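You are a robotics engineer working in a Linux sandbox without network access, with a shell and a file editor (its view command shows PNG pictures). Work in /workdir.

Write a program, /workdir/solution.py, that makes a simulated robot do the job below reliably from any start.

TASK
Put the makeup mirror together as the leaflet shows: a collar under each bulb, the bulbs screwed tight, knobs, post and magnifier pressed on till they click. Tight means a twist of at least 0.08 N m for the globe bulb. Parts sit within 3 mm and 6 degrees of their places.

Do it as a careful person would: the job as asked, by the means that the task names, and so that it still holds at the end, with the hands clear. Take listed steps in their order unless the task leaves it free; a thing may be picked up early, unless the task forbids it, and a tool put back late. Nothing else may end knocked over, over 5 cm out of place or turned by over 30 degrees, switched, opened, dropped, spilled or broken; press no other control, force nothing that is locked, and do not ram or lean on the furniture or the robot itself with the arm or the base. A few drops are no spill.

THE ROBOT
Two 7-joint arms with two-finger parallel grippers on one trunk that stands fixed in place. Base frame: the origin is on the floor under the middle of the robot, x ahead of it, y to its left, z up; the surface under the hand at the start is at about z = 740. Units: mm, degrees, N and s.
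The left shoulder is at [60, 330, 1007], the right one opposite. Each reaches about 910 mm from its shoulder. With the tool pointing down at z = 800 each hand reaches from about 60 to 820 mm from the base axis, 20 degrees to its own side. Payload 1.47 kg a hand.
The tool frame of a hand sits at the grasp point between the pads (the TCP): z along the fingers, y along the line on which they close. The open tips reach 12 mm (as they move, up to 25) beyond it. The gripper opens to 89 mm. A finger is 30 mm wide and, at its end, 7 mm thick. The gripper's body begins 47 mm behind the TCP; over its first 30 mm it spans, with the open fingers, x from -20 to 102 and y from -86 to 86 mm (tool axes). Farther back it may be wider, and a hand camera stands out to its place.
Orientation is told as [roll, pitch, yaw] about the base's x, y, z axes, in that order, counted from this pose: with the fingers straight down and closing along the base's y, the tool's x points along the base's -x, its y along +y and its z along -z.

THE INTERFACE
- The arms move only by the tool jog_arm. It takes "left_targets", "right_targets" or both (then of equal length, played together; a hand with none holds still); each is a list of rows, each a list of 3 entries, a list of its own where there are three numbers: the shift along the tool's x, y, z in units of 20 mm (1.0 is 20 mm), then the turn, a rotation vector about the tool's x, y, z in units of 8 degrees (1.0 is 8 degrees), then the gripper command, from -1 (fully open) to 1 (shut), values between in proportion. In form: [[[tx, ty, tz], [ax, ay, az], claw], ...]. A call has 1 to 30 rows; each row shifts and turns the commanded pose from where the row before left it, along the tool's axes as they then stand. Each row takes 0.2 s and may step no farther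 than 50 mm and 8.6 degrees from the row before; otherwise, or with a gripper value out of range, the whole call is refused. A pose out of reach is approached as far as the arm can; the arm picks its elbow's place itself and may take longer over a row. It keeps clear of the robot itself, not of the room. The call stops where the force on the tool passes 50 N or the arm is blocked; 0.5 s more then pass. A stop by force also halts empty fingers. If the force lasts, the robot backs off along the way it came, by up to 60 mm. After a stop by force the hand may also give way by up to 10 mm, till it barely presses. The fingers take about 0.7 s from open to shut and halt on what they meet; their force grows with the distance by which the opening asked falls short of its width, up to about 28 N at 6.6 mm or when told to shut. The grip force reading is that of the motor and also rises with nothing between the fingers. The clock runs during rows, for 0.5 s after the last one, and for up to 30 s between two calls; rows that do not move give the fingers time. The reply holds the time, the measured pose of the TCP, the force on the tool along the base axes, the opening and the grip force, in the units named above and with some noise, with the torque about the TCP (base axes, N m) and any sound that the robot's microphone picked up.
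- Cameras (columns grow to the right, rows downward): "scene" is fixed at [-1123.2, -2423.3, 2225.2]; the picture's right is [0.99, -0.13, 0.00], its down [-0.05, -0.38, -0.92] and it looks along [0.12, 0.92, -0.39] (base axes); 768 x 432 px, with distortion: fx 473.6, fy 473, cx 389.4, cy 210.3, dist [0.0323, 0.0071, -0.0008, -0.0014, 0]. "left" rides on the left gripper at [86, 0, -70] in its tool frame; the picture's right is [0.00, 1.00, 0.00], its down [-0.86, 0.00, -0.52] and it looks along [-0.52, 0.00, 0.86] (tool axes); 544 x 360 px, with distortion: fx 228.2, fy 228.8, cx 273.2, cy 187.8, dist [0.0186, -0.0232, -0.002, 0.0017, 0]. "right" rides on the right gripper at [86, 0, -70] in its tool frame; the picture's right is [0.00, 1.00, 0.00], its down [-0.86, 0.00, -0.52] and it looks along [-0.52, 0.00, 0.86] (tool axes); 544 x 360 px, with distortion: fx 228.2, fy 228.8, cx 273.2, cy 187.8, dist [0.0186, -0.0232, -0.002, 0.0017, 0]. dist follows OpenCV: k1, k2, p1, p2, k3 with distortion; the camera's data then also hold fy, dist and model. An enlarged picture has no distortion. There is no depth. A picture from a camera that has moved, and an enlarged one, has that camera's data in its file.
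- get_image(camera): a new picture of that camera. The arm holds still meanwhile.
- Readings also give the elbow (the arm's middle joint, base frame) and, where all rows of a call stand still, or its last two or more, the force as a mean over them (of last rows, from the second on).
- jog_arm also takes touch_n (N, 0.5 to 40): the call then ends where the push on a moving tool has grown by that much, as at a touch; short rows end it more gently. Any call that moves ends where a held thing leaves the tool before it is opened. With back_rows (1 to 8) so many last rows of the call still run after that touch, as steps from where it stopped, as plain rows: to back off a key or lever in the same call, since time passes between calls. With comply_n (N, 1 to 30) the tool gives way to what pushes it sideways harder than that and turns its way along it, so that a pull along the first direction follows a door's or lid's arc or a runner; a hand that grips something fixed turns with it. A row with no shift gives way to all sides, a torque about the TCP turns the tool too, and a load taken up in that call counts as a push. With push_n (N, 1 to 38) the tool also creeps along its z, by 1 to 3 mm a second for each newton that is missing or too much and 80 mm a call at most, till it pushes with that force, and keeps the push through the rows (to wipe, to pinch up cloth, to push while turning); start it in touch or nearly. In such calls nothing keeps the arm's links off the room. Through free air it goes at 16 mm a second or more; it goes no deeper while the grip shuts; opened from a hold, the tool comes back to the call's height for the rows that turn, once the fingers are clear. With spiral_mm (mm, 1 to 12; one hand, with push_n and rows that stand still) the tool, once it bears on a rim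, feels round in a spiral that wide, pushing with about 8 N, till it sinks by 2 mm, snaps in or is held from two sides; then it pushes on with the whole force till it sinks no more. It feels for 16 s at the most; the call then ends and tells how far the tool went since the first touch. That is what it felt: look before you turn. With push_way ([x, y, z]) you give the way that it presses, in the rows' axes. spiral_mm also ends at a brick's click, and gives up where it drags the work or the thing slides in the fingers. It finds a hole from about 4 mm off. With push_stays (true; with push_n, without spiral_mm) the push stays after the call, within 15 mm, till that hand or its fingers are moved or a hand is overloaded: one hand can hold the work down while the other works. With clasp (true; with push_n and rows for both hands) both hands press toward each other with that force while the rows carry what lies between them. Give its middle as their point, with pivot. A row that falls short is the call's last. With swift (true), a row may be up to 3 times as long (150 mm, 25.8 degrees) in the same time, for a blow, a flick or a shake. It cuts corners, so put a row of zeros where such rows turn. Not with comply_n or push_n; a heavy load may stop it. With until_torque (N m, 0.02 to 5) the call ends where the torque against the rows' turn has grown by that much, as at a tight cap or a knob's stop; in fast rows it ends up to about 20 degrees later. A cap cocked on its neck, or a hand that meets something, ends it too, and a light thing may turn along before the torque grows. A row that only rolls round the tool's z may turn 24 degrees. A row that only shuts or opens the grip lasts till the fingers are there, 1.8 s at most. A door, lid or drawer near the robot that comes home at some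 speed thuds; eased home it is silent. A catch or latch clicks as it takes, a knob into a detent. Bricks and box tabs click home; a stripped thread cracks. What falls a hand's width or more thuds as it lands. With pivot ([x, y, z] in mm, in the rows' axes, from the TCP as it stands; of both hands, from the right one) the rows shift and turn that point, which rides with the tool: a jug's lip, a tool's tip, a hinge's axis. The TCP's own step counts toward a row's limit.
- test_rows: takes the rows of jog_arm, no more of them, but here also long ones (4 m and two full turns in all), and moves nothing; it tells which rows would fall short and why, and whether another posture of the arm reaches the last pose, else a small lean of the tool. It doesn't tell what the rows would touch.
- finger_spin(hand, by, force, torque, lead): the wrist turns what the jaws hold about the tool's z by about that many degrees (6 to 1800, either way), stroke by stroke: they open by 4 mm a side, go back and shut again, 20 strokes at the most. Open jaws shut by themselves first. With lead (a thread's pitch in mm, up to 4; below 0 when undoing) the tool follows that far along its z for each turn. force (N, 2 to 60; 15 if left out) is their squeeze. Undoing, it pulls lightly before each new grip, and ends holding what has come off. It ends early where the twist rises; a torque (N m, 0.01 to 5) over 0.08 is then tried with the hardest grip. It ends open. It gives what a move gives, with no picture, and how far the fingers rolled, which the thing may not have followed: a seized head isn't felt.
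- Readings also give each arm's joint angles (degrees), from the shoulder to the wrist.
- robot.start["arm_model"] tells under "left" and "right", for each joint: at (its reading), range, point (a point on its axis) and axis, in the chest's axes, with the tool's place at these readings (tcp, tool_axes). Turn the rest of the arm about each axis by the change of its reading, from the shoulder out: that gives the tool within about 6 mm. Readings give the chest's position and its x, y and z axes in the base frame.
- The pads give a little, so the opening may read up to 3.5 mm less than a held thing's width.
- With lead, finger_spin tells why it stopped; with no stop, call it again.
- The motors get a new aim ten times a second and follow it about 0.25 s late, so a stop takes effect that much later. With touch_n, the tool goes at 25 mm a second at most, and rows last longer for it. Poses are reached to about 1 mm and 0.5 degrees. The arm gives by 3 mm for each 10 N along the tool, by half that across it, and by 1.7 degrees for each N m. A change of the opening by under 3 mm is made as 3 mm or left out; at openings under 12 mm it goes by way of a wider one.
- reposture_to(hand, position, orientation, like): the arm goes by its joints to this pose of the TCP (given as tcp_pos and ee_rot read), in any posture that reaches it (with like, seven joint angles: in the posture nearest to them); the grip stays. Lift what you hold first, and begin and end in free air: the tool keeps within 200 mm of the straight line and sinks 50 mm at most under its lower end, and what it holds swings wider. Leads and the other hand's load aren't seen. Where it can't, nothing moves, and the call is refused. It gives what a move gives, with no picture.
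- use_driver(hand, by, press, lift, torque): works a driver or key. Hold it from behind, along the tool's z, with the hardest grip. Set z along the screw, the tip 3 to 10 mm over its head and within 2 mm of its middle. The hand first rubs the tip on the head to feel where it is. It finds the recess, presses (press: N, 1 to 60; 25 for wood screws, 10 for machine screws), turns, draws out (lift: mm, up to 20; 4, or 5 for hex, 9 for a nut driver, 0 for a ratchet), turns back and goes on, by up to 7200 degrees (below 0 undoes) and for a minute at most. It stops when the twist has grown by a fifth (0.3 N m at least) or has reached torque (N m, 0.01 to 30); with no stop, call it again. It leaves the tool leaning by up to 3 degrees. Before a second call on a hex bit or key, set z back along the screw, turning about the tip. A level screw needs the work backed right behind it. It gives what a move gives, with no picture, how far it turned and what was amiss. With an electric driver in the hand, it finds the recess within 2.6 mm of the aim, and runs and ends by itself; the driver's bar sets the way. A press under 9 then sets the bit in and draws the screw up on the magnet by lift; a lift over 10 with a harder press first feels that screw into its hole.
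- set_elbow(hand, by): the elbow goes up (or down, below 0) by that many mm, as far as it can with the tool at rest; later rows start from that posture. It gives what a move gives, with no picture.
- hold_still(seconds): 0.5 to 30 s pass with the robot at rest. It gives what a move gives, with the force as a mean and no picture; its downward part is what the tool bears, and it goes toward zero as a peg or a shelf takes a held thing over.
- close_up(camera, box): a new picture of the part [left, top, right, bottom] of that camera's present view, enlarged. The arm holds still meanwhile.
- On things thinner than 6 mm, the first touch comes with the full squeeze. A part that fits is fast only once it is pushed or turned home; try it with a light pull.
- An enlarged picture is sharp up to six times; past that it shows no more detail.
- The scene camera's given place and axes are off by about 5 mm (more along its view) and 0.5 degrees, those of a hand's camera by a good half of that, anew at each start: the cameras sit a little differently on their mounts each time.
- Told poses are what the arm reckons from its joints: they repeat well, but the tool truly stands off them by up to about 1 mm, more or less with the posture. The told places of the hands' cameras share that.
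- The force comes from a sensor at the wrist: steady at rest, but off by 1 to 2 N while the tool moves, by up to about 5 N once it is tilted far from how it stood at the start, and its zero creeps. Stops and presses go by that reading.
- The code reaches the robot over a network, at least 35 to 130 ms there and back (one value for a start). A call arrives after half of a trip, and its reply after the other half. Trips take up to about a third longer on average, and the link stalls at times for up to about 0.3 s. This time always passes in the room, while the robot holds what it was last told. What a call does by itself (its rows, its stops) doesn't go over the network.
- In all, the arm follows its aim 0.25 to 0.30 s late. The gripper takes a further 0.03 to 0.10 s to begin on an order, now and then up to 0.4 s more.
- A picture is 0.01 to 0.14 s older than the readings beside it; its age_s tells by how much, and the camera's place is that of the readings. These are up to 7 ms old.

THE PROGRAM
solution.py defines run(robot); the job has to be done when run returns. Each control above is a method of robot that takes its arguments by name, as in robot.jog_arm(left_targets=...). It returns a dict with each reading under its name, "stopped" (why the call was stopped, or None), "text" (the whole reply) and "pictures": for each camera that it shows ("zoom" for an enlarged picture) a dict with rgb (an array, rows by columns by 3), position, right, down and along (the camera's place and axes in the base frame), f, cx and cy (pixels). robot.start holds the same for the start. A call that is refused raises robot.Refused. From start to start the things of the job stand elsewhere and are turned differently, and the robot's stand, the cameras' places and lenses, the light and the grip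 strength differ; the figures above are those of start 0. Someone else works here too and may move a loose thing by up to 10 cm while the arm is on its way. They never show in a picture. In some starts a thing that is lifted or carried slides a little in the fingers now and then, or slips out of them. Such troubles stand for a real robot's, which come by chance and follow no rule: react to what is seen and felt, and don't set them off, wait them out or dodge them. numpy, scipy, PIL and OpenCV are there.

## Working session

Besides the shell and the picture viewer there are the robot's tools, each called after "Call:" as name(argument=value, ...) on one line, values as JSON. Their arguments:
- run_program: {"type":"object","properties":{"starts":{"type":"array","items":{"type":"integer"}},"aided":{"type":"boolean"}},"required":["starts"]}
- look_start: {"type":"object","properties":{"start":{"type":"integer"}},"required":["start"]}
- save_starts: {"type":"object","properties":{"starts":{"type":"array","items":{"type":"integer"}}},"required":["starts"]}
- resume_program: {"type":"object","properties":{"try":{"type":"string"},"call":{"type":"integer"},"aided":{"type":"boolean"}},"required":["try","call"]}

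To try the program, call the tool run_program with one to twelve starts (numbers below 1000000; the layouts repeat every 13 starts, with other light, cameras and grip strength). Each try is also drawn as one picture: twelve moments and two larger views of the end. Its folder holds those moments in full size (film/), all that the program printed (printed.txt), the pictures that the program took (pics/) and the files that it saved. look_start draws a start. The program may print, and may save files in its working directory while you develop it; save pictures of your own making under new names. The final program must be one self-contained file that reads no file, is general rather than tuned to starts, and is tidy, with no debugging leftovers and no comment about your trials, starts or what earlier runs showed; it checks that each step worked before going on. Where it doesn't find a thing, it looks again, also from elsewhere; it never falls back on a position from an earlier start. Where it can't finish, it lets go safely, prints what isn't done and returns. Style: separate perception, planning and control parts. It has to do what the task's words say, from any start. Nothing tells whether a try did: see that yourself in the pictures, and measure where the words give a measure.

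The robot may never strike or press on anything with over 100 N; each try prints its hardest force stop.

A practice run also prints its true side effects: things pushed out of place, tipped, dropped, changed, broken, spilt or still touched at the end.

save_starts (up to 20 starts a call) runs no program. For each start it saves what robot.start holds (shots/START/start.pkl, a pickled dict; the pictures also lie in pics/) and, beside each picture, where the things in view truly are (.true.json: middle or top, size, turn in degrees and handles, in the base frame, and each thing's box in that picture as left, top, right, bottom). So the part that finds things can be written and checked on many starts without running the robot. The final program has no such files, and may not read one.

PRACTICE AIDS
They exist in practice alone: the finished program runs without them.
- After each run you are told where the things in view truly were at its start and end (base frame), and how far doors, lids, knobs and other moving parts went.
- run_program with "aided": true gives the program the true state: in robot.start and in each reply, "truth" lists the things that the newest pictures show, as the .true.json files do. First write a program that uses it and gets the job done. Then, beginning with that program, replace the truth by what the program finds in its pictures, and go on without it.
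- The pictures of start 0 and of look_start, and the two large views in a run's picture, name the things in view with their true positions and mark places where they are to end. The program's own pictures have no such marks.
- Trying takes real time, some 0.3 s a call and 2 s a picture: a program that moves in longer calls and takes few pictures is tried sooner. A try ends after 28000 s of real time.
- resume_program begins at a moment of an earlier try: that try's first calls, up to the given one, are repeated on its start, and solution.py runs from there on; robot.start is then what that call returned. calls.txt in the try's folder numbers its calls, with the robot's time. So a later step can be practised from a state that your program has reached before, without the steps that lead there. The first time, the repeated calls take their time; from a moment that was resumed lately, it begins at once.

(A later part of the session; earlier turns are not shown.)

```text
truly, at the start (base frame, mm): makeup mirror middle [671.0, 115.0, 769.0], turned -84.0 degrees; bulb collar middle [677.0, -93.0, 755.0], turned -84.0 degrees; bulb collar middle [625.0, -328.0, 746.0], turned 178.0 degrees; bulb collar middle [725.0, -94.0, 755.0], turned -179.0 degrees; bulb collar middle [801.0, -176.0, 755.0], turned 7.0 degrees; bulb collar middle [792.0, -74.0, 755.0], turned -3.0 degrees; bulb collar middle [765.0, -249.0, 755.0], turned 18.0 degrees; globe bulb middle [487.0, 446.0, 769.0], turned -23.0 degrees; globe bulb middle [779.0, 393.0, 768.0], turned -111.0 degrees; globe bulb middle [616.0, 590.0, 757.0], turned -5.0 degrees; globe bulb middle [463.0, 295.0, 760.0], turned 30.0 degrees; globe bulb middle [628.0, 494.0, 769.0], turned -16.0 degrees; globe bulb middle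 [564.0, 553.0, 757.0], turned 89.0 degrees; control knob middle [682.0, -266.0, 757.0], turned 6.0 degrees; control knob middle [853.0, -132.0, 757.0], turned -100.0 degrees; magnifier post middle [605.0, -103.0, 770.0], turned -84.0 degrees
truly, at the end (base frame, mm): makeup mirror middle [671.0, 115.0, 769.0], turned -84.0 degrees; bulb collar middle [677.0, -93.0, 755.0], turned -84.0 degrees; bulb collar middle [625.0, -328.0, 746.0], turned 178.0 degrees; bulb collar middle [725.0, -94.0, 755.0], turned -179.0 degrees; bulb collar middle [801.0, -176.0, 755.0], turned 7.0 degrees; bulb collar middle [792.0, -74.0, 755.0], turned -3.0 degrees; bulb collar middle [765.0, -249.0, 755.0], turned 18.0 degrees; globe bulb middle [487.0, 446.0, 769.0], turned -23.0 degrees; globe bulb middle [779.0, 393.0, 768.0], turned -111.0 degrees; globe bulb middle [616.0, 590.0, 757.0], turned -5.0 degrees; globe bulb middle [463.0, 295.0, 760.0], turned 30.0 degrees; globe bulb middle [628.0, 494.0, 769.0], turned -16.0 degrees; globe bulb middle [564.0, 553.0, 757.0], turned 89.0 degrees; control knob middle [682.0, -266.0, 757.0], turned 6.0 degrees; control knob middle [853.0, -132.0, 757.0], turned -100.0 degrees; magnifier middle [436.0, -100.0, 750.0], turned 40.0 degrees
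21.  18.  -4. 108. -18.  25.  32.] t=11.1 p=[682.9, -150.4, 955.9] r=[0.2, 31.0, 179.9] F=[-0.4, 0.9, -0.9] T=[-0.1, -0.11, -0.08] w=88.8 g=0.1 q=[21.1, 17.6, -4.0, 108.0, -18.5, 25.9, 32.4] | 
goto [ 682.57446852 -450.          955.6193045 ] [-12.  15.   1. 113.  15.  23. -24.] t=13.8 p=[683.0, -449.3, 955.1] r=[0.0, 31.2, -179.9] F=[-0.3, 1.2, -0.7] T=[-0.15, -0.09, -0.1] w=88.8 g=0.0 q=[-14.8, 14.8, 3.5, 112.8, 13.5, 22.4, -22.8] | 
goto [ 462.57446852 -450.          955.6193045 ] [ -9. -26.  -9. 155.  16.  21. -32.] t=15.5 p=[462.9, -449.3, 955.3] r=[0.4, 31.1, -179.9] F=[-0.2, 1.1, -0.8] T=[-0.14, -0.07, -0.1] w=88.8 g=0.0 q=[-10.1, -25.7, -8.2, 155.5, 15.8, 20.9, -31.8] | 
goto [400, -400, 900] [ -7. -19.  -5. 148.  -2.  51.  20.] t=18.1 p=[400.6, -400.3, 900.3] r=[0.2, 0.1, 150.3] F=[-0.2, 0.1, -0.3] T=[0.0, -0.02, 0.0] w=88.8 g=0.1 q=[-6.7, -18.7, -4.8, 147.5, -2.2, 51.1, 19.9] | 
goto [300, -330, 1000] [  0. -49.  -0. 151.  -0.  79.   0.] t=23.9 p=[300.0, -329.9, 999.9] r=[0.2, 0.1, 179.9] F=[0.1, -0.1, -0.5] T=[0.02, 0.01, -0.01] w=88.8 g=0.1 q=[0.1, -49.2, 0.1, 150.5, -0.1, 78.5, 0.3] | 
goto [462.57446852 100.         955.6193045 ] [ 26. -14.   7. 144. -33.  28.  60.] t=25.7 p=[462.1, 99.3, 954.7] r=[0.0, 31.1, -179.9] F=[0.1, 0.3, -0.1] T=[0.01, 0.05, -0.04] w=88.8 g=0.0 q=[25.9, -14.3, 7.7, 143.5, -32.9, 28.2, 60.0] | 
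goto [682.57446852 100.         955.6193045 ] [ 22.  21.  -0. 103. -23.  29.  40.] t=27.3 p=[683.1, 100.0, 955.4] r=[0.0, 30.8, -180.0] F=[0.1, -0.1, -0.1] T=[0.04, 0.03, 0.0] w=88.8 g=0.2 q=[22.2, 20.9, -0.1, 102.6, -23.0, 29.5, 39.6] | 
goto [668.11125866 249.83616627 986.21586111] [ 25.  12. -10. 111. -52.  39.  44.] t=28.9 p=[668.0, 250.2, 986.3] r=[-32.9, 29.8, 162.9] F=[0.5, 0.6, 0.2] T=[-0.02, 0.06, -0.04] w=88.8 g=0.0 q=[26.0, 11.7, -11.5, 111.3, -51.7, 39.1, 43.4] | 
goto [462.57446895 249.41008872 988.05451202] [  7. -25.  17. 147. -42.  45.  44.] t=30.4 p=[462.2, 249.0, 988.3] r=[-32.2, 27.2, 164.1] F=[0.3, 0.8, 0.3] T=[-0.04, 0.04, -0.06] w=88.8 g=0.1 q=[6.9, -25.4, 17.8, 147.1, -42.2, 44.7, 44.0] | 
goto [400, 170, 900] [ 29. -13.  -3. 142.  -1.  51.  56.] t=32.0 p=[400.0, 169.6, 899.7] r=[0.0, 0.0, -150.2] F=[0.0, -0.1, -0.1] T=[0.02, 0.0, 0.0] w=88.8 g=0.1 q=[29.2, -12.8, -3.9, 142.3, -1.1, 50.5, 55.9] | 
goto [300, 240, 1000] [ 20. -45.   1. 149.   1.  77.  20.] t=38.0 p=[299.7, 240.5, 1000.3] r=[0.1, 0.2, 179.9] F=[0.6, 0.1, 0.3] T=[-0.01, 0.09, 0.0] w=88.8 g=0.0 q=[18.9, -45.5, 1.1, 148.7, 0.9, 76.5, 19.4] |

start 25: the program ran to its end; ended at 38 s after 34 calls; force stops 0; side effects: none; picture: runs/007_start25/film.png
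truly, at the start (base frame, mm): makeup mirror middle [564.0, -179.0, 768.0], turned 171.0 degrees; bulb collar middle [597.0, -406.0, 755.0], turned -100.0 degrees; bulb collar middle [585.0, -473.0, 755.0], turned -100.0 degrees; bulb collar middle [649.0, -379.0, 755.0], turned 70.0 degrees; bulb collar middle [682.0, -667.0, 746.0], turned -51.0 degrees; bulb collar middle [731.0, -429.0, 755.0], turned -100.0 degrees; bulb collar middle [734.0, -586.0, 755.0], turned -174.0 degrees; globe bulb middle [550.0, 144.0, 769.0], turned -24.0 degrees; globe bulb middle [831.0, -16.0, 769.0], turned -83.0 degrees; globe bulb middle [775.0, 23.0, 784.0], turned -100.0 degrees; globe bulb middle [621.0, 176.0, 769.0], turned -122.0 degrees; globe bulb middle [835.0, 113.0, 766.0], turned 112.0 degrees; globe bulb middle [744.0, 159.0, 769.0], turned 20.0 degrees; control knob middle [561.0, -511.0, 757.0], turned 180.0 degrees; control knob middle [752.0, -495.0, 757.0], turned 4.0 degrees; magnifier post middle [525.0, -395.0, 770.0], turned -100.0 degrees
truly, at the end (base frame, mm): makeup mirror middle [564.0, -179.0, 768.0], turned 171.0 degrees; bulb collar middle [597.0, -406.0, 755.0], turned -100.0 degrees; bulb collar middle [585.0, -473.0, 755.0], turned -100.0 degrees; bulb collar middle [649.0, -379.0, 755.0], turned 70.0 degrees; bulb collar middle [682.0, -667.0, 746.0], turned -51.0 degrees; bulb collar middle [731.0, -429.0, 755.0], turned -100.0 degrees; bulb collar middle [734.0, -586.0, 755.0], turned -174.0 degrees; globe bulb middle [550.0, 144.0, 769.0], turned -24.0 degrees; globe bulb middle [831.0, -16.0, 769.0], turned -83.0 degrees; globe bulb middle [775.0, 23.0, 784.0], turned -100.0 degrees; globe bulb middle [621.0, 176.0, 769.0], turned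 -122.0 degrees; globe bulb middle [744.0, 159.0, 769.0], turned 20.0 degrees; magnifier middle [456.0, -482.0, 759.0], turned 29.0 degrees
5 ] [ 21.  18.  -4. 108. -18.  25.  32.] t=11.0 p=[682.7, -150.3, 955.4] r=[-0.1, 31.1, 179.8] F=[-0.2, -0.1, 0.4] T=[0.01, 0.0, 0.0] w=88.8 g=0.1 q=[20.8, 17.6, -3.7, 108.1, -18.5, 25.7, 32.5] | 
goto [ 682.57446852 -450.          955.6193045 ] [-12.  15.   1. 113.  15.  23. -24.] t=12.9 p=[683.2, -450.1, 955.6] r=[-0.1, 31.0, -179.8] F=[-0.2, -0.2, 0.2] T=[0.02, -0.03, 0.02] w=88.8 g=0.0 q=[-15.5, 14.9, 4.0, 112.4, 13.7, 22.9, -23.3] | 
goto [ 462.57446852 -450.          955.6193045 ] [ -9. -26.  -9. 155.  16.  21. -32.] t=14.6 p=[462.8, -449.8, 955.8] r=[0.3, 31.1, -180.0] F=[0.1, -0.1, 0.2] T=[0.01, 0.03, 0.0] w=88.8 g=0.1 q=[-10.6, -25.7, -7.8, 155.4, 16.3, 21.2, -32.3] | 
goto [400, -400, 900] [ -7. -19.  -5. 148.  -2.  51.  20.] t=16.4 p=[400.0, -400.1, 900.1] r=[0.0, 0.1, 149.8] F=[0.0, -0.1, 0.1] T=[0.02, 0.0, 0.01] w=88.8 g=0.0 q=[-7.4, -18.8, -4.2, 147.7, -1.8, 51.1, 20.0] | 
goto [300, -330, 1000] [  0. -49.   0. 151.   0.  79.   0.] t=22.2 p=[300.1, -330.0, 1000.0] r=[0.0, 0.1, -180.0] F=[0.1, 0.2, 0.0] T=[-0.01, 0.0, 0.0] w=88.8 g=0.1 q=[0.0, -49.2, 0.1, 150.5, 0.0, 78.5, 0.0] | 
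goto [462.57446852 100.         955.6193045 ] [ 27. -14.   7. 144. -33.  28.  60.] t=23.9 p=[462.2, 100.3, 955.1] r=[0.0, 31.1, -179.9] F=[-0.1, 0.1, 0.2] T=[-0.02, 0.01, -0.01] w=88.8 g=0.1 q=[25.6, -14.5, 7.9, 143.7, -32.7, 28.1, 59.8] | 
goto [682.57446852 100.         955.6193045 ] [ 22.  21.  -0. 103. -23.  29.  40.] t=25.5 p=[682.9, 100.4, 956.1] r=[0.1, 31.1, -180.0] F=[0.1, -0.1, 0.1] T=[0.0, 0.03, 0.0] w=88.8 g=0.1 q=[22.4, 20.7, -0.4, 103.0, -23.2, 29.1, 39.7] | 
goto [668.11125866 249.83616627 986.21586111] [ 25.  12. -10. 111. -52.  39.  44.] t=27.7 p=[668.1, 249.6, 986.5] r=[-33.1, 29.9, 162.8] F=[0.2, 0.2, 0.3] T=[-0.03, 0.04, -0.01] w=88.8 g=0.0 q=[26.3, 11.7, -11.7, 111.3, -52.0, 39.2, 43.7] | 
goto [462.57446895 249.41008872 988.05451202] [  7. -25.  17. 147. -42.  45.  44.] t=30.0 p=[463.0, 249.2, 988.4] r=[-32.2, 26.9, 164.0] F=[0.5, 0.1, 0.1] T=[-0.02, 0.06, 0.03] w=88.8 g=0.0 q=[7.0, -25.2, 17.8, 146.8, -42.2, 44.9, 43.8] | 
goto [400, 170, 900] [ 29. -13.  -4. 142.  -1.  51.  56.] t=31.6 p=[400.4, 170.4, 900.4] r=[-0.2, -0.1, -150.1] F=[-0.1, 0.0, 0.2] T=[-0.01, -0.02, 0.01] w=88.8 g=0.0 q=[29.2, -12.8, -4.0, 142.0, -1.2, 50.9, 56.0] | 
goto [300, 240, 1000] [ 20. -45.   1. 149.   1.  77.  20.] t=37.5 p=[300.5, 239.7, 1000.1] r=[0.3, 0.3, -179.8] F=[0.1, 0.1, 0.0] T=[-0.01, 0.03, 0.0] w=88.8 g=0.1 q=[19.0, -45.4, 1.1, 148.8, 0.9, 76.3, 19.7] |
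```

```bash
cd /workdir; ls; ls dev runs; cat dev/base.py; cat dev/kin0.py; cat dev/mont.py
```

```text
dev
pics
runs
shots
solution.py
start0
dev:
base.py
kin0.py
mont.py

runs:
002_start1
003_start0
004_start0
005_start0
006_start0
007_start13
007_start14
007_start15
007_start16
007_start17
007_start18
007_start19
007_start20
007_start21
007_start22
007_start23
007_start25
import numpy as np, math, cv2, pickle, os, sys
from scipy.spatial.transform import Rotation as Rot
R0=np.diag([-1.,1.,-1.])
def rpy2R(rpy): return Rot.from_euler('xyz',rpy,degrees=True).as_matrix()@R0
def R2rpy(R): return Rot.from_matrix(R@R0.T).as_euler('xyz',degrees=True)
class Bot:
    def __init__(s,robot):
        s.r=robot; s.last=robot.start; s.claw={'left':-1.,'right':-1.}; s.n=0
    def pose(s,h): return np.array(s.last[h+'_tcp_pos'],float), rpy2R(s.last[h+'_ee_rot'])
    def rows(s,h,p,R,claw=None,step=40,astep=8,start=None):
        p0,Ra=start or s.pose(h)
        if claw is None: claw=s.claw[h]
        rv=Rot.from_matrix(Ra.T@R).as_rotvec()
        n=max(1,math.ceil(np.linalg.norm(p-p0)/step),math.ceil(np.degrees(np.linalg.norm(rv))/astep))
        out=[];Rc=Ra
        for i in range(n):
            d=Rc.T@(p-p0)/n
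            out.append([(d/20).tolist(),(np.degrees(rv/n)/8).tolist(),claw])
            Rc=Rc@Rot.from_rotvec(rv/n).as_matrix()
        return out
    def jog(s,h,rows,**k):
        for i in range(0,len(rows),30):
            s.last=s.r.jog_arm(**{h+'_targets':rows[i:i+30]},**k)
            if s.last['stopped']: print('STOP',s.last['stopped']); break
        s.claw[h]=rows[-1][2]
        return s.last
    def move(s,h,p,rpy,claw=None,step=40,astep=8,**k):
        R=rpy2R(rpy) if np.ndim(rpy)==1 else rpy
        return s.jog(h,s.rows(h,np.array(p,float),R,claw,step,astep),**k)
    def pic(s,h,box=None):
        r=s.r.get_image(camera=h) if box is None else s.r.close_up(camera=h,box=box)
        return r
def proj(pic,P):
    P=np.atleast_2d(np.array(P,float))-pic['position']
    x=P@pic['right'];y=P@pic['down'];z=P@pic['along']
    x=x/z;y=y/z
    if 'dist' in pic:
        k1,k2,p1,p2,k3=pic['dist'];r2=x*x+y*y;k=1+k1*r2+k2*r2*r2+k3*r2**3
        x,y=x*k+2*p1*x*y+p2*(r2+2*x*x),y*k+p1*(r2+2*y*y)+2*p2*x*y
    return np.c_[pic['cx']+pic['f']*x,pic['cy']+pic.get('fy',pic['f'])*y]
def zoom_at(b,h,P,half_mm):
    p,R=b.pose(h)
    s=b.r.start['pictures'][h]
    pic=dict(s); pic['position']=p+R@[86,0,-70]; pic['right']=R@[0,1,0]; pic['down']=R@[-.856,0,-.517]; pic['along']=R@[-.517,0,.856]
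    u,v=proj(pic,P)[0]; d=(np.array(P)-pic['position'])@pic['along']; hh=half_mm/d*pic['f']
    box=[max(0,u-hh*1.5),max(0,v-hh),min(544,u+hh*1.5),min(360,v+hh)]
    return b.r.close_up(camera=h,box=[int(x) for x in box])
def brief(r,h): return f"t={r['time']} p={r[h+'_tcp_pos']} r={r[h+'_ee_rot']} F={r[h+'_contact_force']} T={r[h+'_ft_torque']} w={r[h+'_gripper_width']} g={r[h+'_gripper_force']} q={r[h+'_joint angles']} | "+' | '.join(l for l in r['text'].split('\n') if not l.startswith(('time','left_','right_','chest')))
def savepic(tag,r,cam,b,h):
    pickle.dump(dict(pic=r['pictures'][cam],pose=b.pose(h),hand=h,last={k:v for k,v in b.last.items() if k!='pictures'}),open(f'{tag}.pkl','wb'))
def goto(b,h,p,rpy):
    R=rpy2R(rpy) if np.ndim(rpy)==1 else rpy
    q,c=Kin(b.r.start if 'arm_model' in b.r.start else pickle.load(open('/workdir/shots/0/start.pkl','rb')),h).best(p,R)
    b.last=b.r.reposture_to(hand=h,position=[float(x) for x in p],orientation=R2rpy(R).tolist(),like=q.tolist())
    print('goto',p,np.round(q),brief(b.last,h))
def rot_z(a):
    c, s = np.cos(a), np.sin(a); o, l = np.zeros_like(c), np.ones_like(c)
    return np.stack([np.stack([c, -s, o], -1), np.stack([s, c, o], -1), np.stack([o, o, l], -1)], -2)
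def rot_y(a):
    c, s = np.cos(a), np.sin(a); o, l = np.zeros_like(c), np.ones_like(c)
    return np.stack([np.stack([c, o, s], -1), np.stack([o, l, o], -1), np.stack([-s, o, c], -1)], -2)
class Kin:
    def __init__(self, start, hand):
        m = start['arm_model'][hand]
        rot, shift, points, axes = np.eye(3), np.zeros(3), [], []
        for point, axis, at in zip(np.array(m['point']), np.array(m['axis']), np.radians(m['at'])):
            points.append(rot @ point + shift); axes.append(rot @ axis)
            turn = Rot.from_rotvec(-at * axis / np.linalg.norm(axis)).as_matrix()
            shift = shift + rot @ (point - turn @ point); rot = rot @ turn
        flat = np.array([1., 0., 1.])
        self.shoulder = points[1] + np.array(start['chest position'])
        self.upper = (points[3] - points[1]) * flat
        self.fore = (points[5] - points[3]) * flat
        self.hand = (rot @ m['tcp'] + shift - points[5]) * flat
        self.tool = np.round(rot @ np.array(m['tool_axes']).T)
        self.sign = np.round(np.array(axes).sum(1))
        self.low, self.high = np.array(m['range']).T
    def forward(self, q):
        a = np.radians(np.asarray(q, float) * self.sign)
        r3 = rot_z(a[..., 0]) @ rot_y(a[..., 1]) @ rot_z(a[..., 2])
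        r4 = r3 @ rot_y(a[..., 3])
        r6 = r4 @ rot_z(a[..., 4]) @ rot_y(a[..., 5])
        elbow = self.shoulder + r3 @ self.upper
        wrist = elbow + r4 @ self.fore
        return wrist + r6 @ self.hand, r6 @ rot_z(a[..., 6]) @ self.tool, elbow, wrist
    def postures(self, p, R, step=4.):
        a7 = np.radians(np.arange(-172, 172.1, step))
        r6 = R @ self.tool.T @ rot_z(-a7)
        d = p - r6 @ self.hand - self.shoulder
        lu, lf = np.linalg.norm(self.upper), np.linalg.norm(self.fore)
        cosine = ((d * d).sum(1) - lu * lu - lf * lf) / (2 * lu * lf)
        ok = np.abs(cosine) < 1
        a7, r6, d, cosine = a7[ok], r6[ok], d[ok], cosine[ok]
        q4 = np.arccos(cosine) + np.arctan2(self.upper[0], self.upper[2]) - np.arctan2(self.fore[0], self.fore[2])
        d4 = rot_y(-q4) @ self.upper + self.fore
        d6 = np.einsum('nji,nj->ni', r6, d)
        ratio = d4[:, 2] / np.hypot(d6[:, 0], d6[:, 2])
        ok = np.abs(ratio) < 1
        a7, r6, d, q4, d4, d6, ratio = (v[ok] for v in (a7, r6, d, q4, d4, d6, ratio))
        out = []
        for side in (1, -1):
            q6 = -np.arctan2(d6[:, 0], d6[:, 2]) + side * np.arccos(ratio)
            r5 = r6 @ rot_y(-q6)
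            d5 = np.einsum('nji,nj->ni', r5, d)
            a5 = np.arctan2(-d5[:, 1] * np.sign(d4[:, 0]), d5[:, 0] * np.sign(d4[:, 0]))
            r3 = r5 @ rot_z(-a5) @ rot_y(-q4)
            for s in (1, -1):
                q2 = s * np.arccos(np.clip(r3[:, 2, 2], -1, 1))
                a1 = np.arctan2(s * r3[:, 1, 2], s * r3[:, 0, 2])
                a3 = np.arctan2(s * r3[:, 2, 1], -s * r3[:, 2, 0])
                out.append(np.stack([a1, q2, a3, q4, a5, q6, a7], 1))
        q = (np.degrees(np.vstack(out)) * self.sign + 180) % 360 - 180
        return q[((q > self.low + 3) & (q < self.high - 3)).all(1)]
    def cost(self, q):
        near = np.minimum(q - self.low, self.high - q)
        return (np.maximum(0, 20 - near) ** 2).sum(-1) / 200 + (q[..., 2] / 50) ** 2 + (q[..., 4] / 70) ** 2 + (np.maximum(0, 50 - q[..., 3]) / 12) ** 2 + (q[..., 0] / 120) ** 2
    def best(self, p, R):
        q = self.postures(np.array(p, float), R)
        if not len(q): return None, np.inf
        c = self.cost(q); i = np.argmin(c)
        return q[i], c[i]
import cv2,glob,sys,numpy as np
fs=sorted(glob.glob(sys.argv[1])); cols=int(sys.argv[2]) if len(sys.argv)>2 else 3
a=int(sys.argv[3]) if len(sys.argv)>3 else 0; e=int(sys.argv[4]) if len(sys.argv)>4 else 12
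out=sys.argv[5] if len(sys.argv)>5 else '/tmp/z.png'
ims=[]
for f in fs[a:e]:
    im=cv2.imread(f)[::-1,::-1]; c=np.zeros((360,544,3),np.uint8); s=min(544/im.shape[1],360/im.shape[0]); im=cv2.resize(im,None,fx=s,fy=s); c[:im.shape[0],:im.shape[1]]=im[:360,:544]
    cv2.putText(c,f.split('/')[-1],(5,350),0,.5,(0,0,255),1); ims.append(c)
while len(ims)%cols: ims.append(ims[0]*0)
cv2.imwrite(out,np.vstack([np.hstack(ims[i:i+cols]) for i in range(0,len(ims),cols)]))
print(len(fs))
```

```bash
cd /workdir; cat solution.py | tail -80; ls runs/007_start13 runs/007_start13/pics
```

```text
        rot, shift, points, axes = np.eye(3), np.zeros(3), [], []
        for point, axis, at in zip(np.array(m['point']), np.array(m['axis']), np.radians(m['at'])):
            points.append(rot @ point + shift); axes.append(rot @ axis)
            turn = Rot.from_rotvec(-at * axis / np.linalg.norm(axis)).as_matrix()
            shift = shift + rot @ (point - turn @ point); rot = rot @ turn
        flat = np.array([1., 0., 1.])
        self.shoulder = points[1] + np.array(start['chest position'])
        self.upper = (points[3] - points[1]) * flat
        self.fore = (points[5] - points[3]) * flat
        self.hand = (rot @ m['tcp'] + shift - points[5]) * flat
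        self.tool = np.round(rot @ np.array(m['tool_axes']).T)
        self.sign = np.round(np.array(axes).sum(1))
        self.low, self.high = np.array(m['range']).T
    def forward(self, q):
        a = np.radians(np.asarray(q, float) * self.sign)
        r3 = rot_z(a[..., 0]) @ rot_y(a[..., 1]) @ rot_z(a[..., 2])
        r4 = r3 @ rot_y(a[..., 3])
        r6 = r4 @ rot_z(a[..., 4]) @ rot_y(a[..., 5])
        elbow = self.shoulder + r3 @ self.upper
        wrist = elbow + r4 @ self.fore
        return wrist + r6 @ self.hand, r6 @ rot_z(a[..., 6]) @ self.tool, elbow, wrist
    def postures(self, p, R, step=4.):
        a7 = np.radians(np.arange(-172, 172.1, step))
        r6 = R @ self.tool.T @ rot_z(-a7)
        d = p - r6 @ self.hand - self.shoulder
        lu, lf = np.linalg.norm(self.upper), np.linalg.norm(self.fore)
        cosine = ((d * d).sum(1) - lu * lu - lf * lf) / (2 * lu * lf)
        ok = np.abs(cosine) < 1
        a7, r6, d, cosine = a7[ok], r6[ok], d[ok], cosine[ok]
        q4 = np.arccos(cosine) + np.arctan2(self.upper[0], self.upper[2]) - np.arctan2(self.fore[0], self.fore[2])
        d4 = rot_y(-q4) @ self.upper + self.fore
        d6 = np.einsum('nji,nj->ni', r6, d)
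        ratio = d4[:, 2] / np.hypot(d6[:, 0], d6[:, 2])
        ok = np.abs(ratio) < 1
        a7, r6, d, q4, d4, d6, ratio = (v[ok] for v in (a7, r6, d, q4, d4, d6, ratio))
        out = []
        for side in (1, -1):
            q6 = -np.arctan2(d6[:, 0], d6[:, 2]) + side * np.arccos(ratio)
            r5 = r6 @ rot_y(-q6)
            d5 = np.einsum('nji,nj->ni', r5, d)
            a5 = np.arctan2(-d5[:, 1] * np.sign(d4[:, 0]), d5[:, 0] * np.sign(d4[:, 0]))
            r3 = r5 @ rot_z(-a5) @ rot_y(-q4)
            for s in (1, -1):
                q2 = s * np.arccos(np.clip(r3[:, 2, 2], -1, 1))
                a1 = np.arctan2(s * r3[:, 1, 2], s * r3[:, 0, 2])
                a3 = np.arctan2(s * r3[:, 2, 1], -s * r3[:, 2, 0])
                out.append(np.stack([a1, q2, a3, q4, a5, q6, a7], 1))
        q = (np.degrees(np.vstack(out)) * self.sign + 180) % 360 - 180
        return q[((q > self.low + 3) & (q < self.high - 3)).all(1)]
    def cost(self, q):
        near = np.minimum(q - self.low, self.high - q)
        return (np.maximum(0, 20 - near) ** 2).sum(-1) / 200 + (q[..., 2] / 50) ** 2 + (q[..., 4] / 70) ** 2 + (np.maximum(0, 50 - q[..., 3]) / 12) ** 2 + (q[..., 0] / 120) ** 2
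    def best(self, p, R):
        q = self.postures(np.array(p, float), R)
        if not len(q): return None, np.inf
        c = self.cost(q); i = np.argmin(c)
        return q[i], c[i]
def camgoto(b,h,cam,target,yaw):
    d=np.array(target,float)-cam; d/=np.linalg.norm(d)
    R=rpy2R([0,31.1,yaw])
    a=R@np.array([-.517,0,.856]); ax=np.cross(a,d); R=Rot.from_rotvec(ax/max(1e-9,np.linalg.norm(ax))*np.arcsin(np.linalg.norm(ax))).as_matrix()@R
    goto(b,h,np.array(cam)-R@[86,0,-70],R)
def run(robot):
    b=Bot(robot)
    out={'truth':robot.start['truth'],'views':[],'fingers':[]}
    for h,s in (('right',-1),('left',1)):
        goto(b,h,[300,s*(240 if s>0 else 330),1000],[0,0,180])
    for h,s in (('right',-1),('left',1)):
        views=[((500,-150,1060),(500,-150)),((720,-150,1060),(720,-150)),((720,-450,1060),(720,-450)),((500,-450,1060),(500,-450))] if s<0 else [((500,100,1060),(500,100)),((720,100,1060),(720,100)),((700,200,1080),(720,380)),((500,200,1080),(500,380))]
        for cam,t in views:
            camgoto(b,h,np.array(cam,float),[*t,745],180)
            r=b.pic(h); out['views'].append(dict(pic=r['pictures'][h],pose=b.pose(h),hand=h,width=b.last[h+'_gripper_width'],truth=r['truth']))
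        goto(b,h,[400,-400 if s<0 else 170,900],[0,0,180+s*30])
        for c,boxes in ((-1,[[120,205,270,305],[275,205,425,305]]),(0,[[197,205,347,305]])):
            b.jog(h,[[[0,0,0],[0,0,0],c]]*4)
            for box in boxes:
                r=b.pic(h,box); out['fingers'].append(dict(pic=r['pictures']['zoom'],pose=b.pose(h),hand=h,width=b.last[h+'_gripper_width']))
        b.jog(h,[[[0,0,0],[0,0,0],-1]])
        goto(b,h,[300,s*(240 if s>0 else 330),1000],[0,0,180])
    pickle.dump(out,open('data.pkl','wb'))
runs/007_start13:
calls.txt
data.pkl
film
film.png
pics
printed.txt
solution.py

runs/007_start13/pics:
000_left.json
000_left.png
000_right.json
000_right.png
000_scene.json
000_scene.png
005_right.json
005_right.png
007_right.json
007_right.png
010_right.json
010_right.png
012_right.json
012_right.png
016_zoom.json
016_zoom.png
017_zoom.json
017_zoom.png
019_zoom.json
019_zoom.png
024_left.json
024_left.png
026_left.json
026_left.png
028_left.json
028_left.png
031_left.json
031_left.png
034_zoom.json
034_zoom.png
035_zoom.json
035_zoom.png
037_zoom.json
037_zoom.png
```

```bash
cd /workdir; python3 dev/mont.py 'runs/007_start13/pics/0[0-3][0-9]_[lr]*.png' 3 2 10 /tmp/z.png; python3 dev/mont.py 'runs/007_start13/pics/*zoom.png' 3 0 6 /tmp/z2.png
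```

```text
10
6
```

View /tmp/z.png

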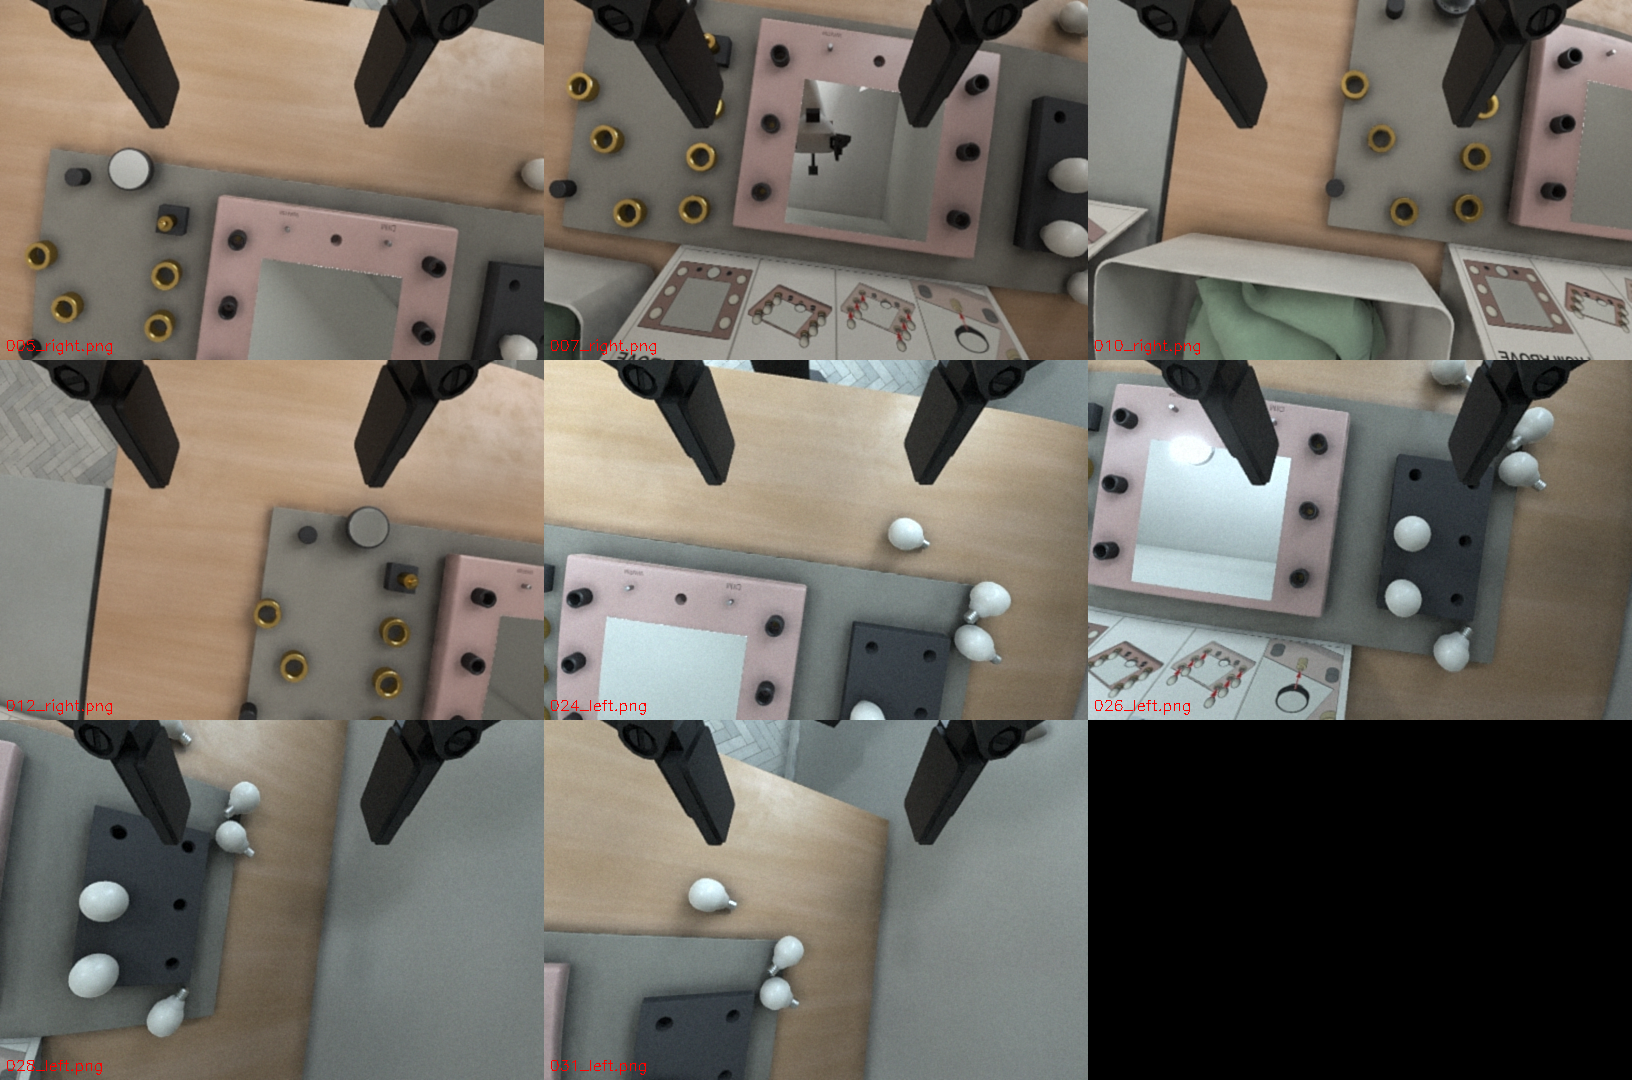

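View /tmp/z2.png

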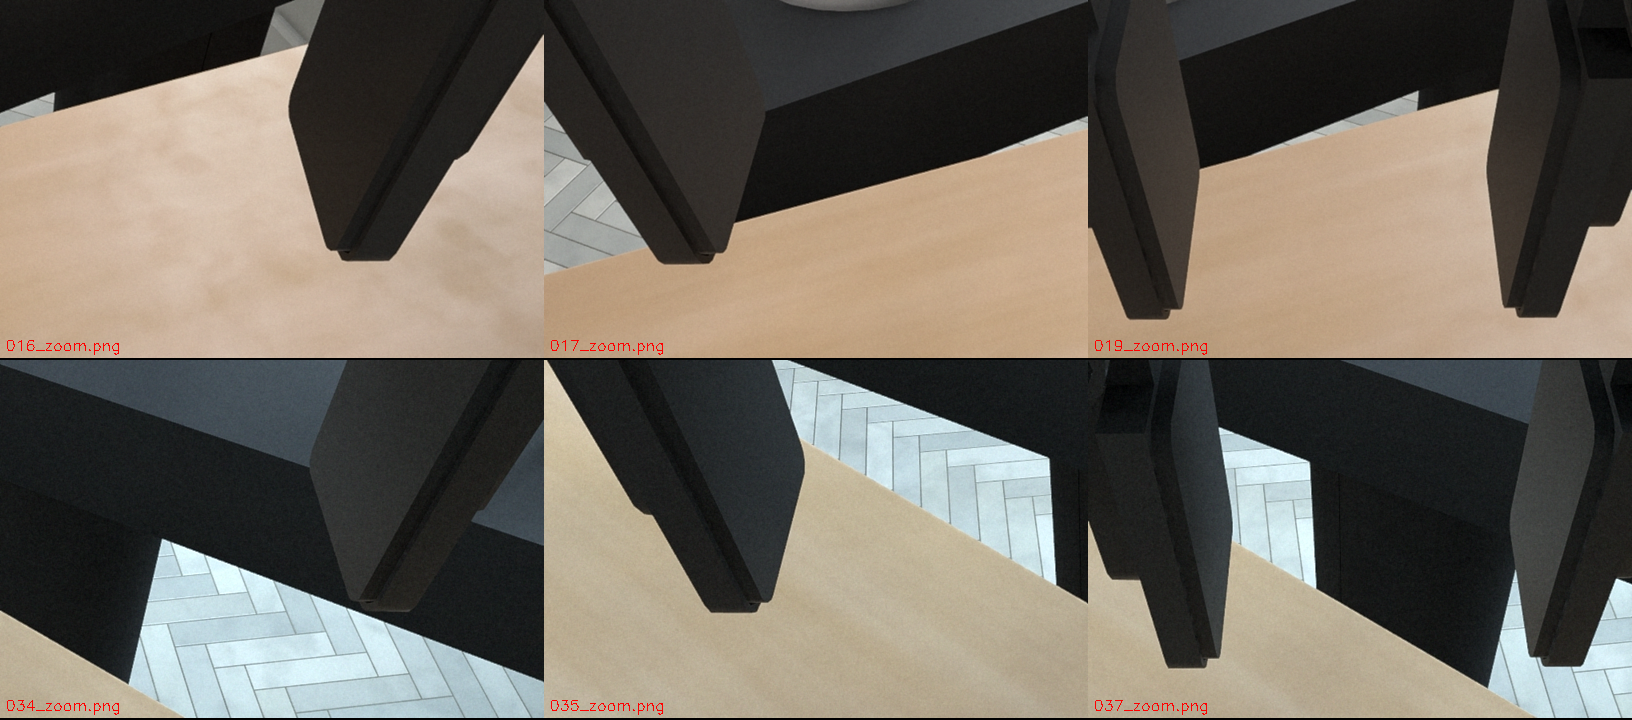

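```bash
cd /workdir; cat /tmp/lay.py; python3 - <<'E'
import pickle
d=pickle.load(open('runs/007_start15/data.pkl','rb'))
for t in d['truth']: print(t)
print(d['views'][0]['pic'].keys())
E
```

```text
import json, numpy as np
for s in range(13):
    seen={}
    for c in ['scene','left','right']:
        for t in json.load(open(f'shots/{s}/pics/000_{c}.true.json'))['things']:
            seen[(t['name'],tuple(t['centre']))]=t
    print('== start',s)
    for k in sorted(seen):
        t=seen[k]; print('  ',t['name'],t['centre'],t['size'],'yaw',t['yaw'],'tilt',t['tilt'],t['foot_top_z'], {a:b for a,b in t.items() if a not in('name','centre','size','yaw','tilt','foot_top_z','box')} or '')
{'name': 'makeup mirror', 'centre': [658.0, 0.0, 769.0], 'size': [304.0, 260.0, 40.0], 'yaw': -87.0, 'tilt': 0, 'foot_top_z': [749.0, 789.0]}
{'name': 'bulb collar', 'centre': [626.0, -213.0, 755.0], 'size': [36.0, 36.0, 13.0], 'yaw': -170.0, 'tilt': 0, 'foot_top_z': [749.0, 762.0]}
{'name': 'bulb collar', 'centre': [714.0, -464.0, 746.0], 'size': [36.0, 36.0, 13.0], 'yaw': -115.0, 'tilt': 0, 'foot_top_z': [740.0, 753.0]}
{'name': 'bulb collar', 'centre': [710.0, -169.0, 755.0], 'size': [36.0, 36.0, 13.0], 'yaw': -85.0, 'tilt': 0, 'foot_top_z': [749.0, 762.0]}
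{'name': 'bulb collar', 'centre': [836.0, -434.0, 746.0], 'size': [36.0, 36.0, 13.0], 'yaw': -57.0, 'tilt': 0, 'foot_top_z': [740.0, 753.0]}
{'name': 'bulb collar', 'centre': [788.0, -202.0, 755.0], 'size': [36.0, 36.0, 13.0], 'yaw': -87.0, 'tilt': 0, 'foot_top_z': [749.0, 762.0]}
{'name': 'bulb collar', 'centre': [792.0, -269.0, 755.0], 'size': [36.0, 36.0, 13.0], 'yaw': -87.0, 'tilt': 0, 'foot_top_z': [749.0, 762.0]}
{'name': 'globe bulb', 'centre': [489.0, 202.0, 769.0], 'size': [40.0, 40.0, 61.0], 'yaw': 79.0, 'tilt': 90, 'foot_top_z': [749.0, 789.0]}
{'name': 'globe bulb', 'centre': [508.0, 383.0, 769.0], 'size': [40.0, 40.0, 61.0], 'yaw': 146.0, 'tilt': 90, 'foot_top_z': [749.0, 789.0]}
{'name': 'globe bulb', 'centre': [767.0, 396.0, 769.0], 'size': [40.0, 40.0, 61.0], 'yaw': 132.0, 'tilt': 90, 'foot_top_z': [749.0, 789.0]}
{'name': 'globe bulb', 'centre': [446.0, 118.0, 757.0], 'size': [40.0, 40.0, 61.0], 'yaw': -123.0, 'tilt': 70, 'foot_top_z': [724.0, 789.0]}
{'name': 'globe bulb', 'centre': [519.0, 313.0, 769.0], 'size': [40.0, 40.0, 61.0], 'yaw': 9.0, 'tilt': 90, 'foot_top_z': [749.0, 789.0]}
{'name': 'globe bulb', 'centre': [589.0, 388.0, 769.0], 'size': [40.0, 40.0, 61.0], 'yaw': 28.0, 'tilt': 90, 'foot_top_z': [749.0, 789.0]}
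{'name': 'control knob', 'centre': [636.0, -467.0, 748.0], 'size': [24.0, 24.0, 16.0], 'yaw': -161.0, 'tilt': 0, 'foot_top_z': [740.0, 756.0]}
{'name': 'control knob', 'centre': [720.0, -330.0, 757.0], 'size': [24.0, 24.0, 16.0], 'yaw': 59.0, 'tilt': 0, 'foot_top_z': [749.0, 765.0]}
{'name': 'magnifier post', 'centre': [581.0, -215.0, 770.0], 'size': [18.0, 18.0, 34.0], 'yaw': -87.0, 'tilt': 0, 'foot_top_z': [753.0, 787.0]}
dict_keys(['position', 'right', 'down', 'along', 'f', 'cx', 'cy', 'fy', 'dist', 'model', 'age_s', 'rgb'])
```

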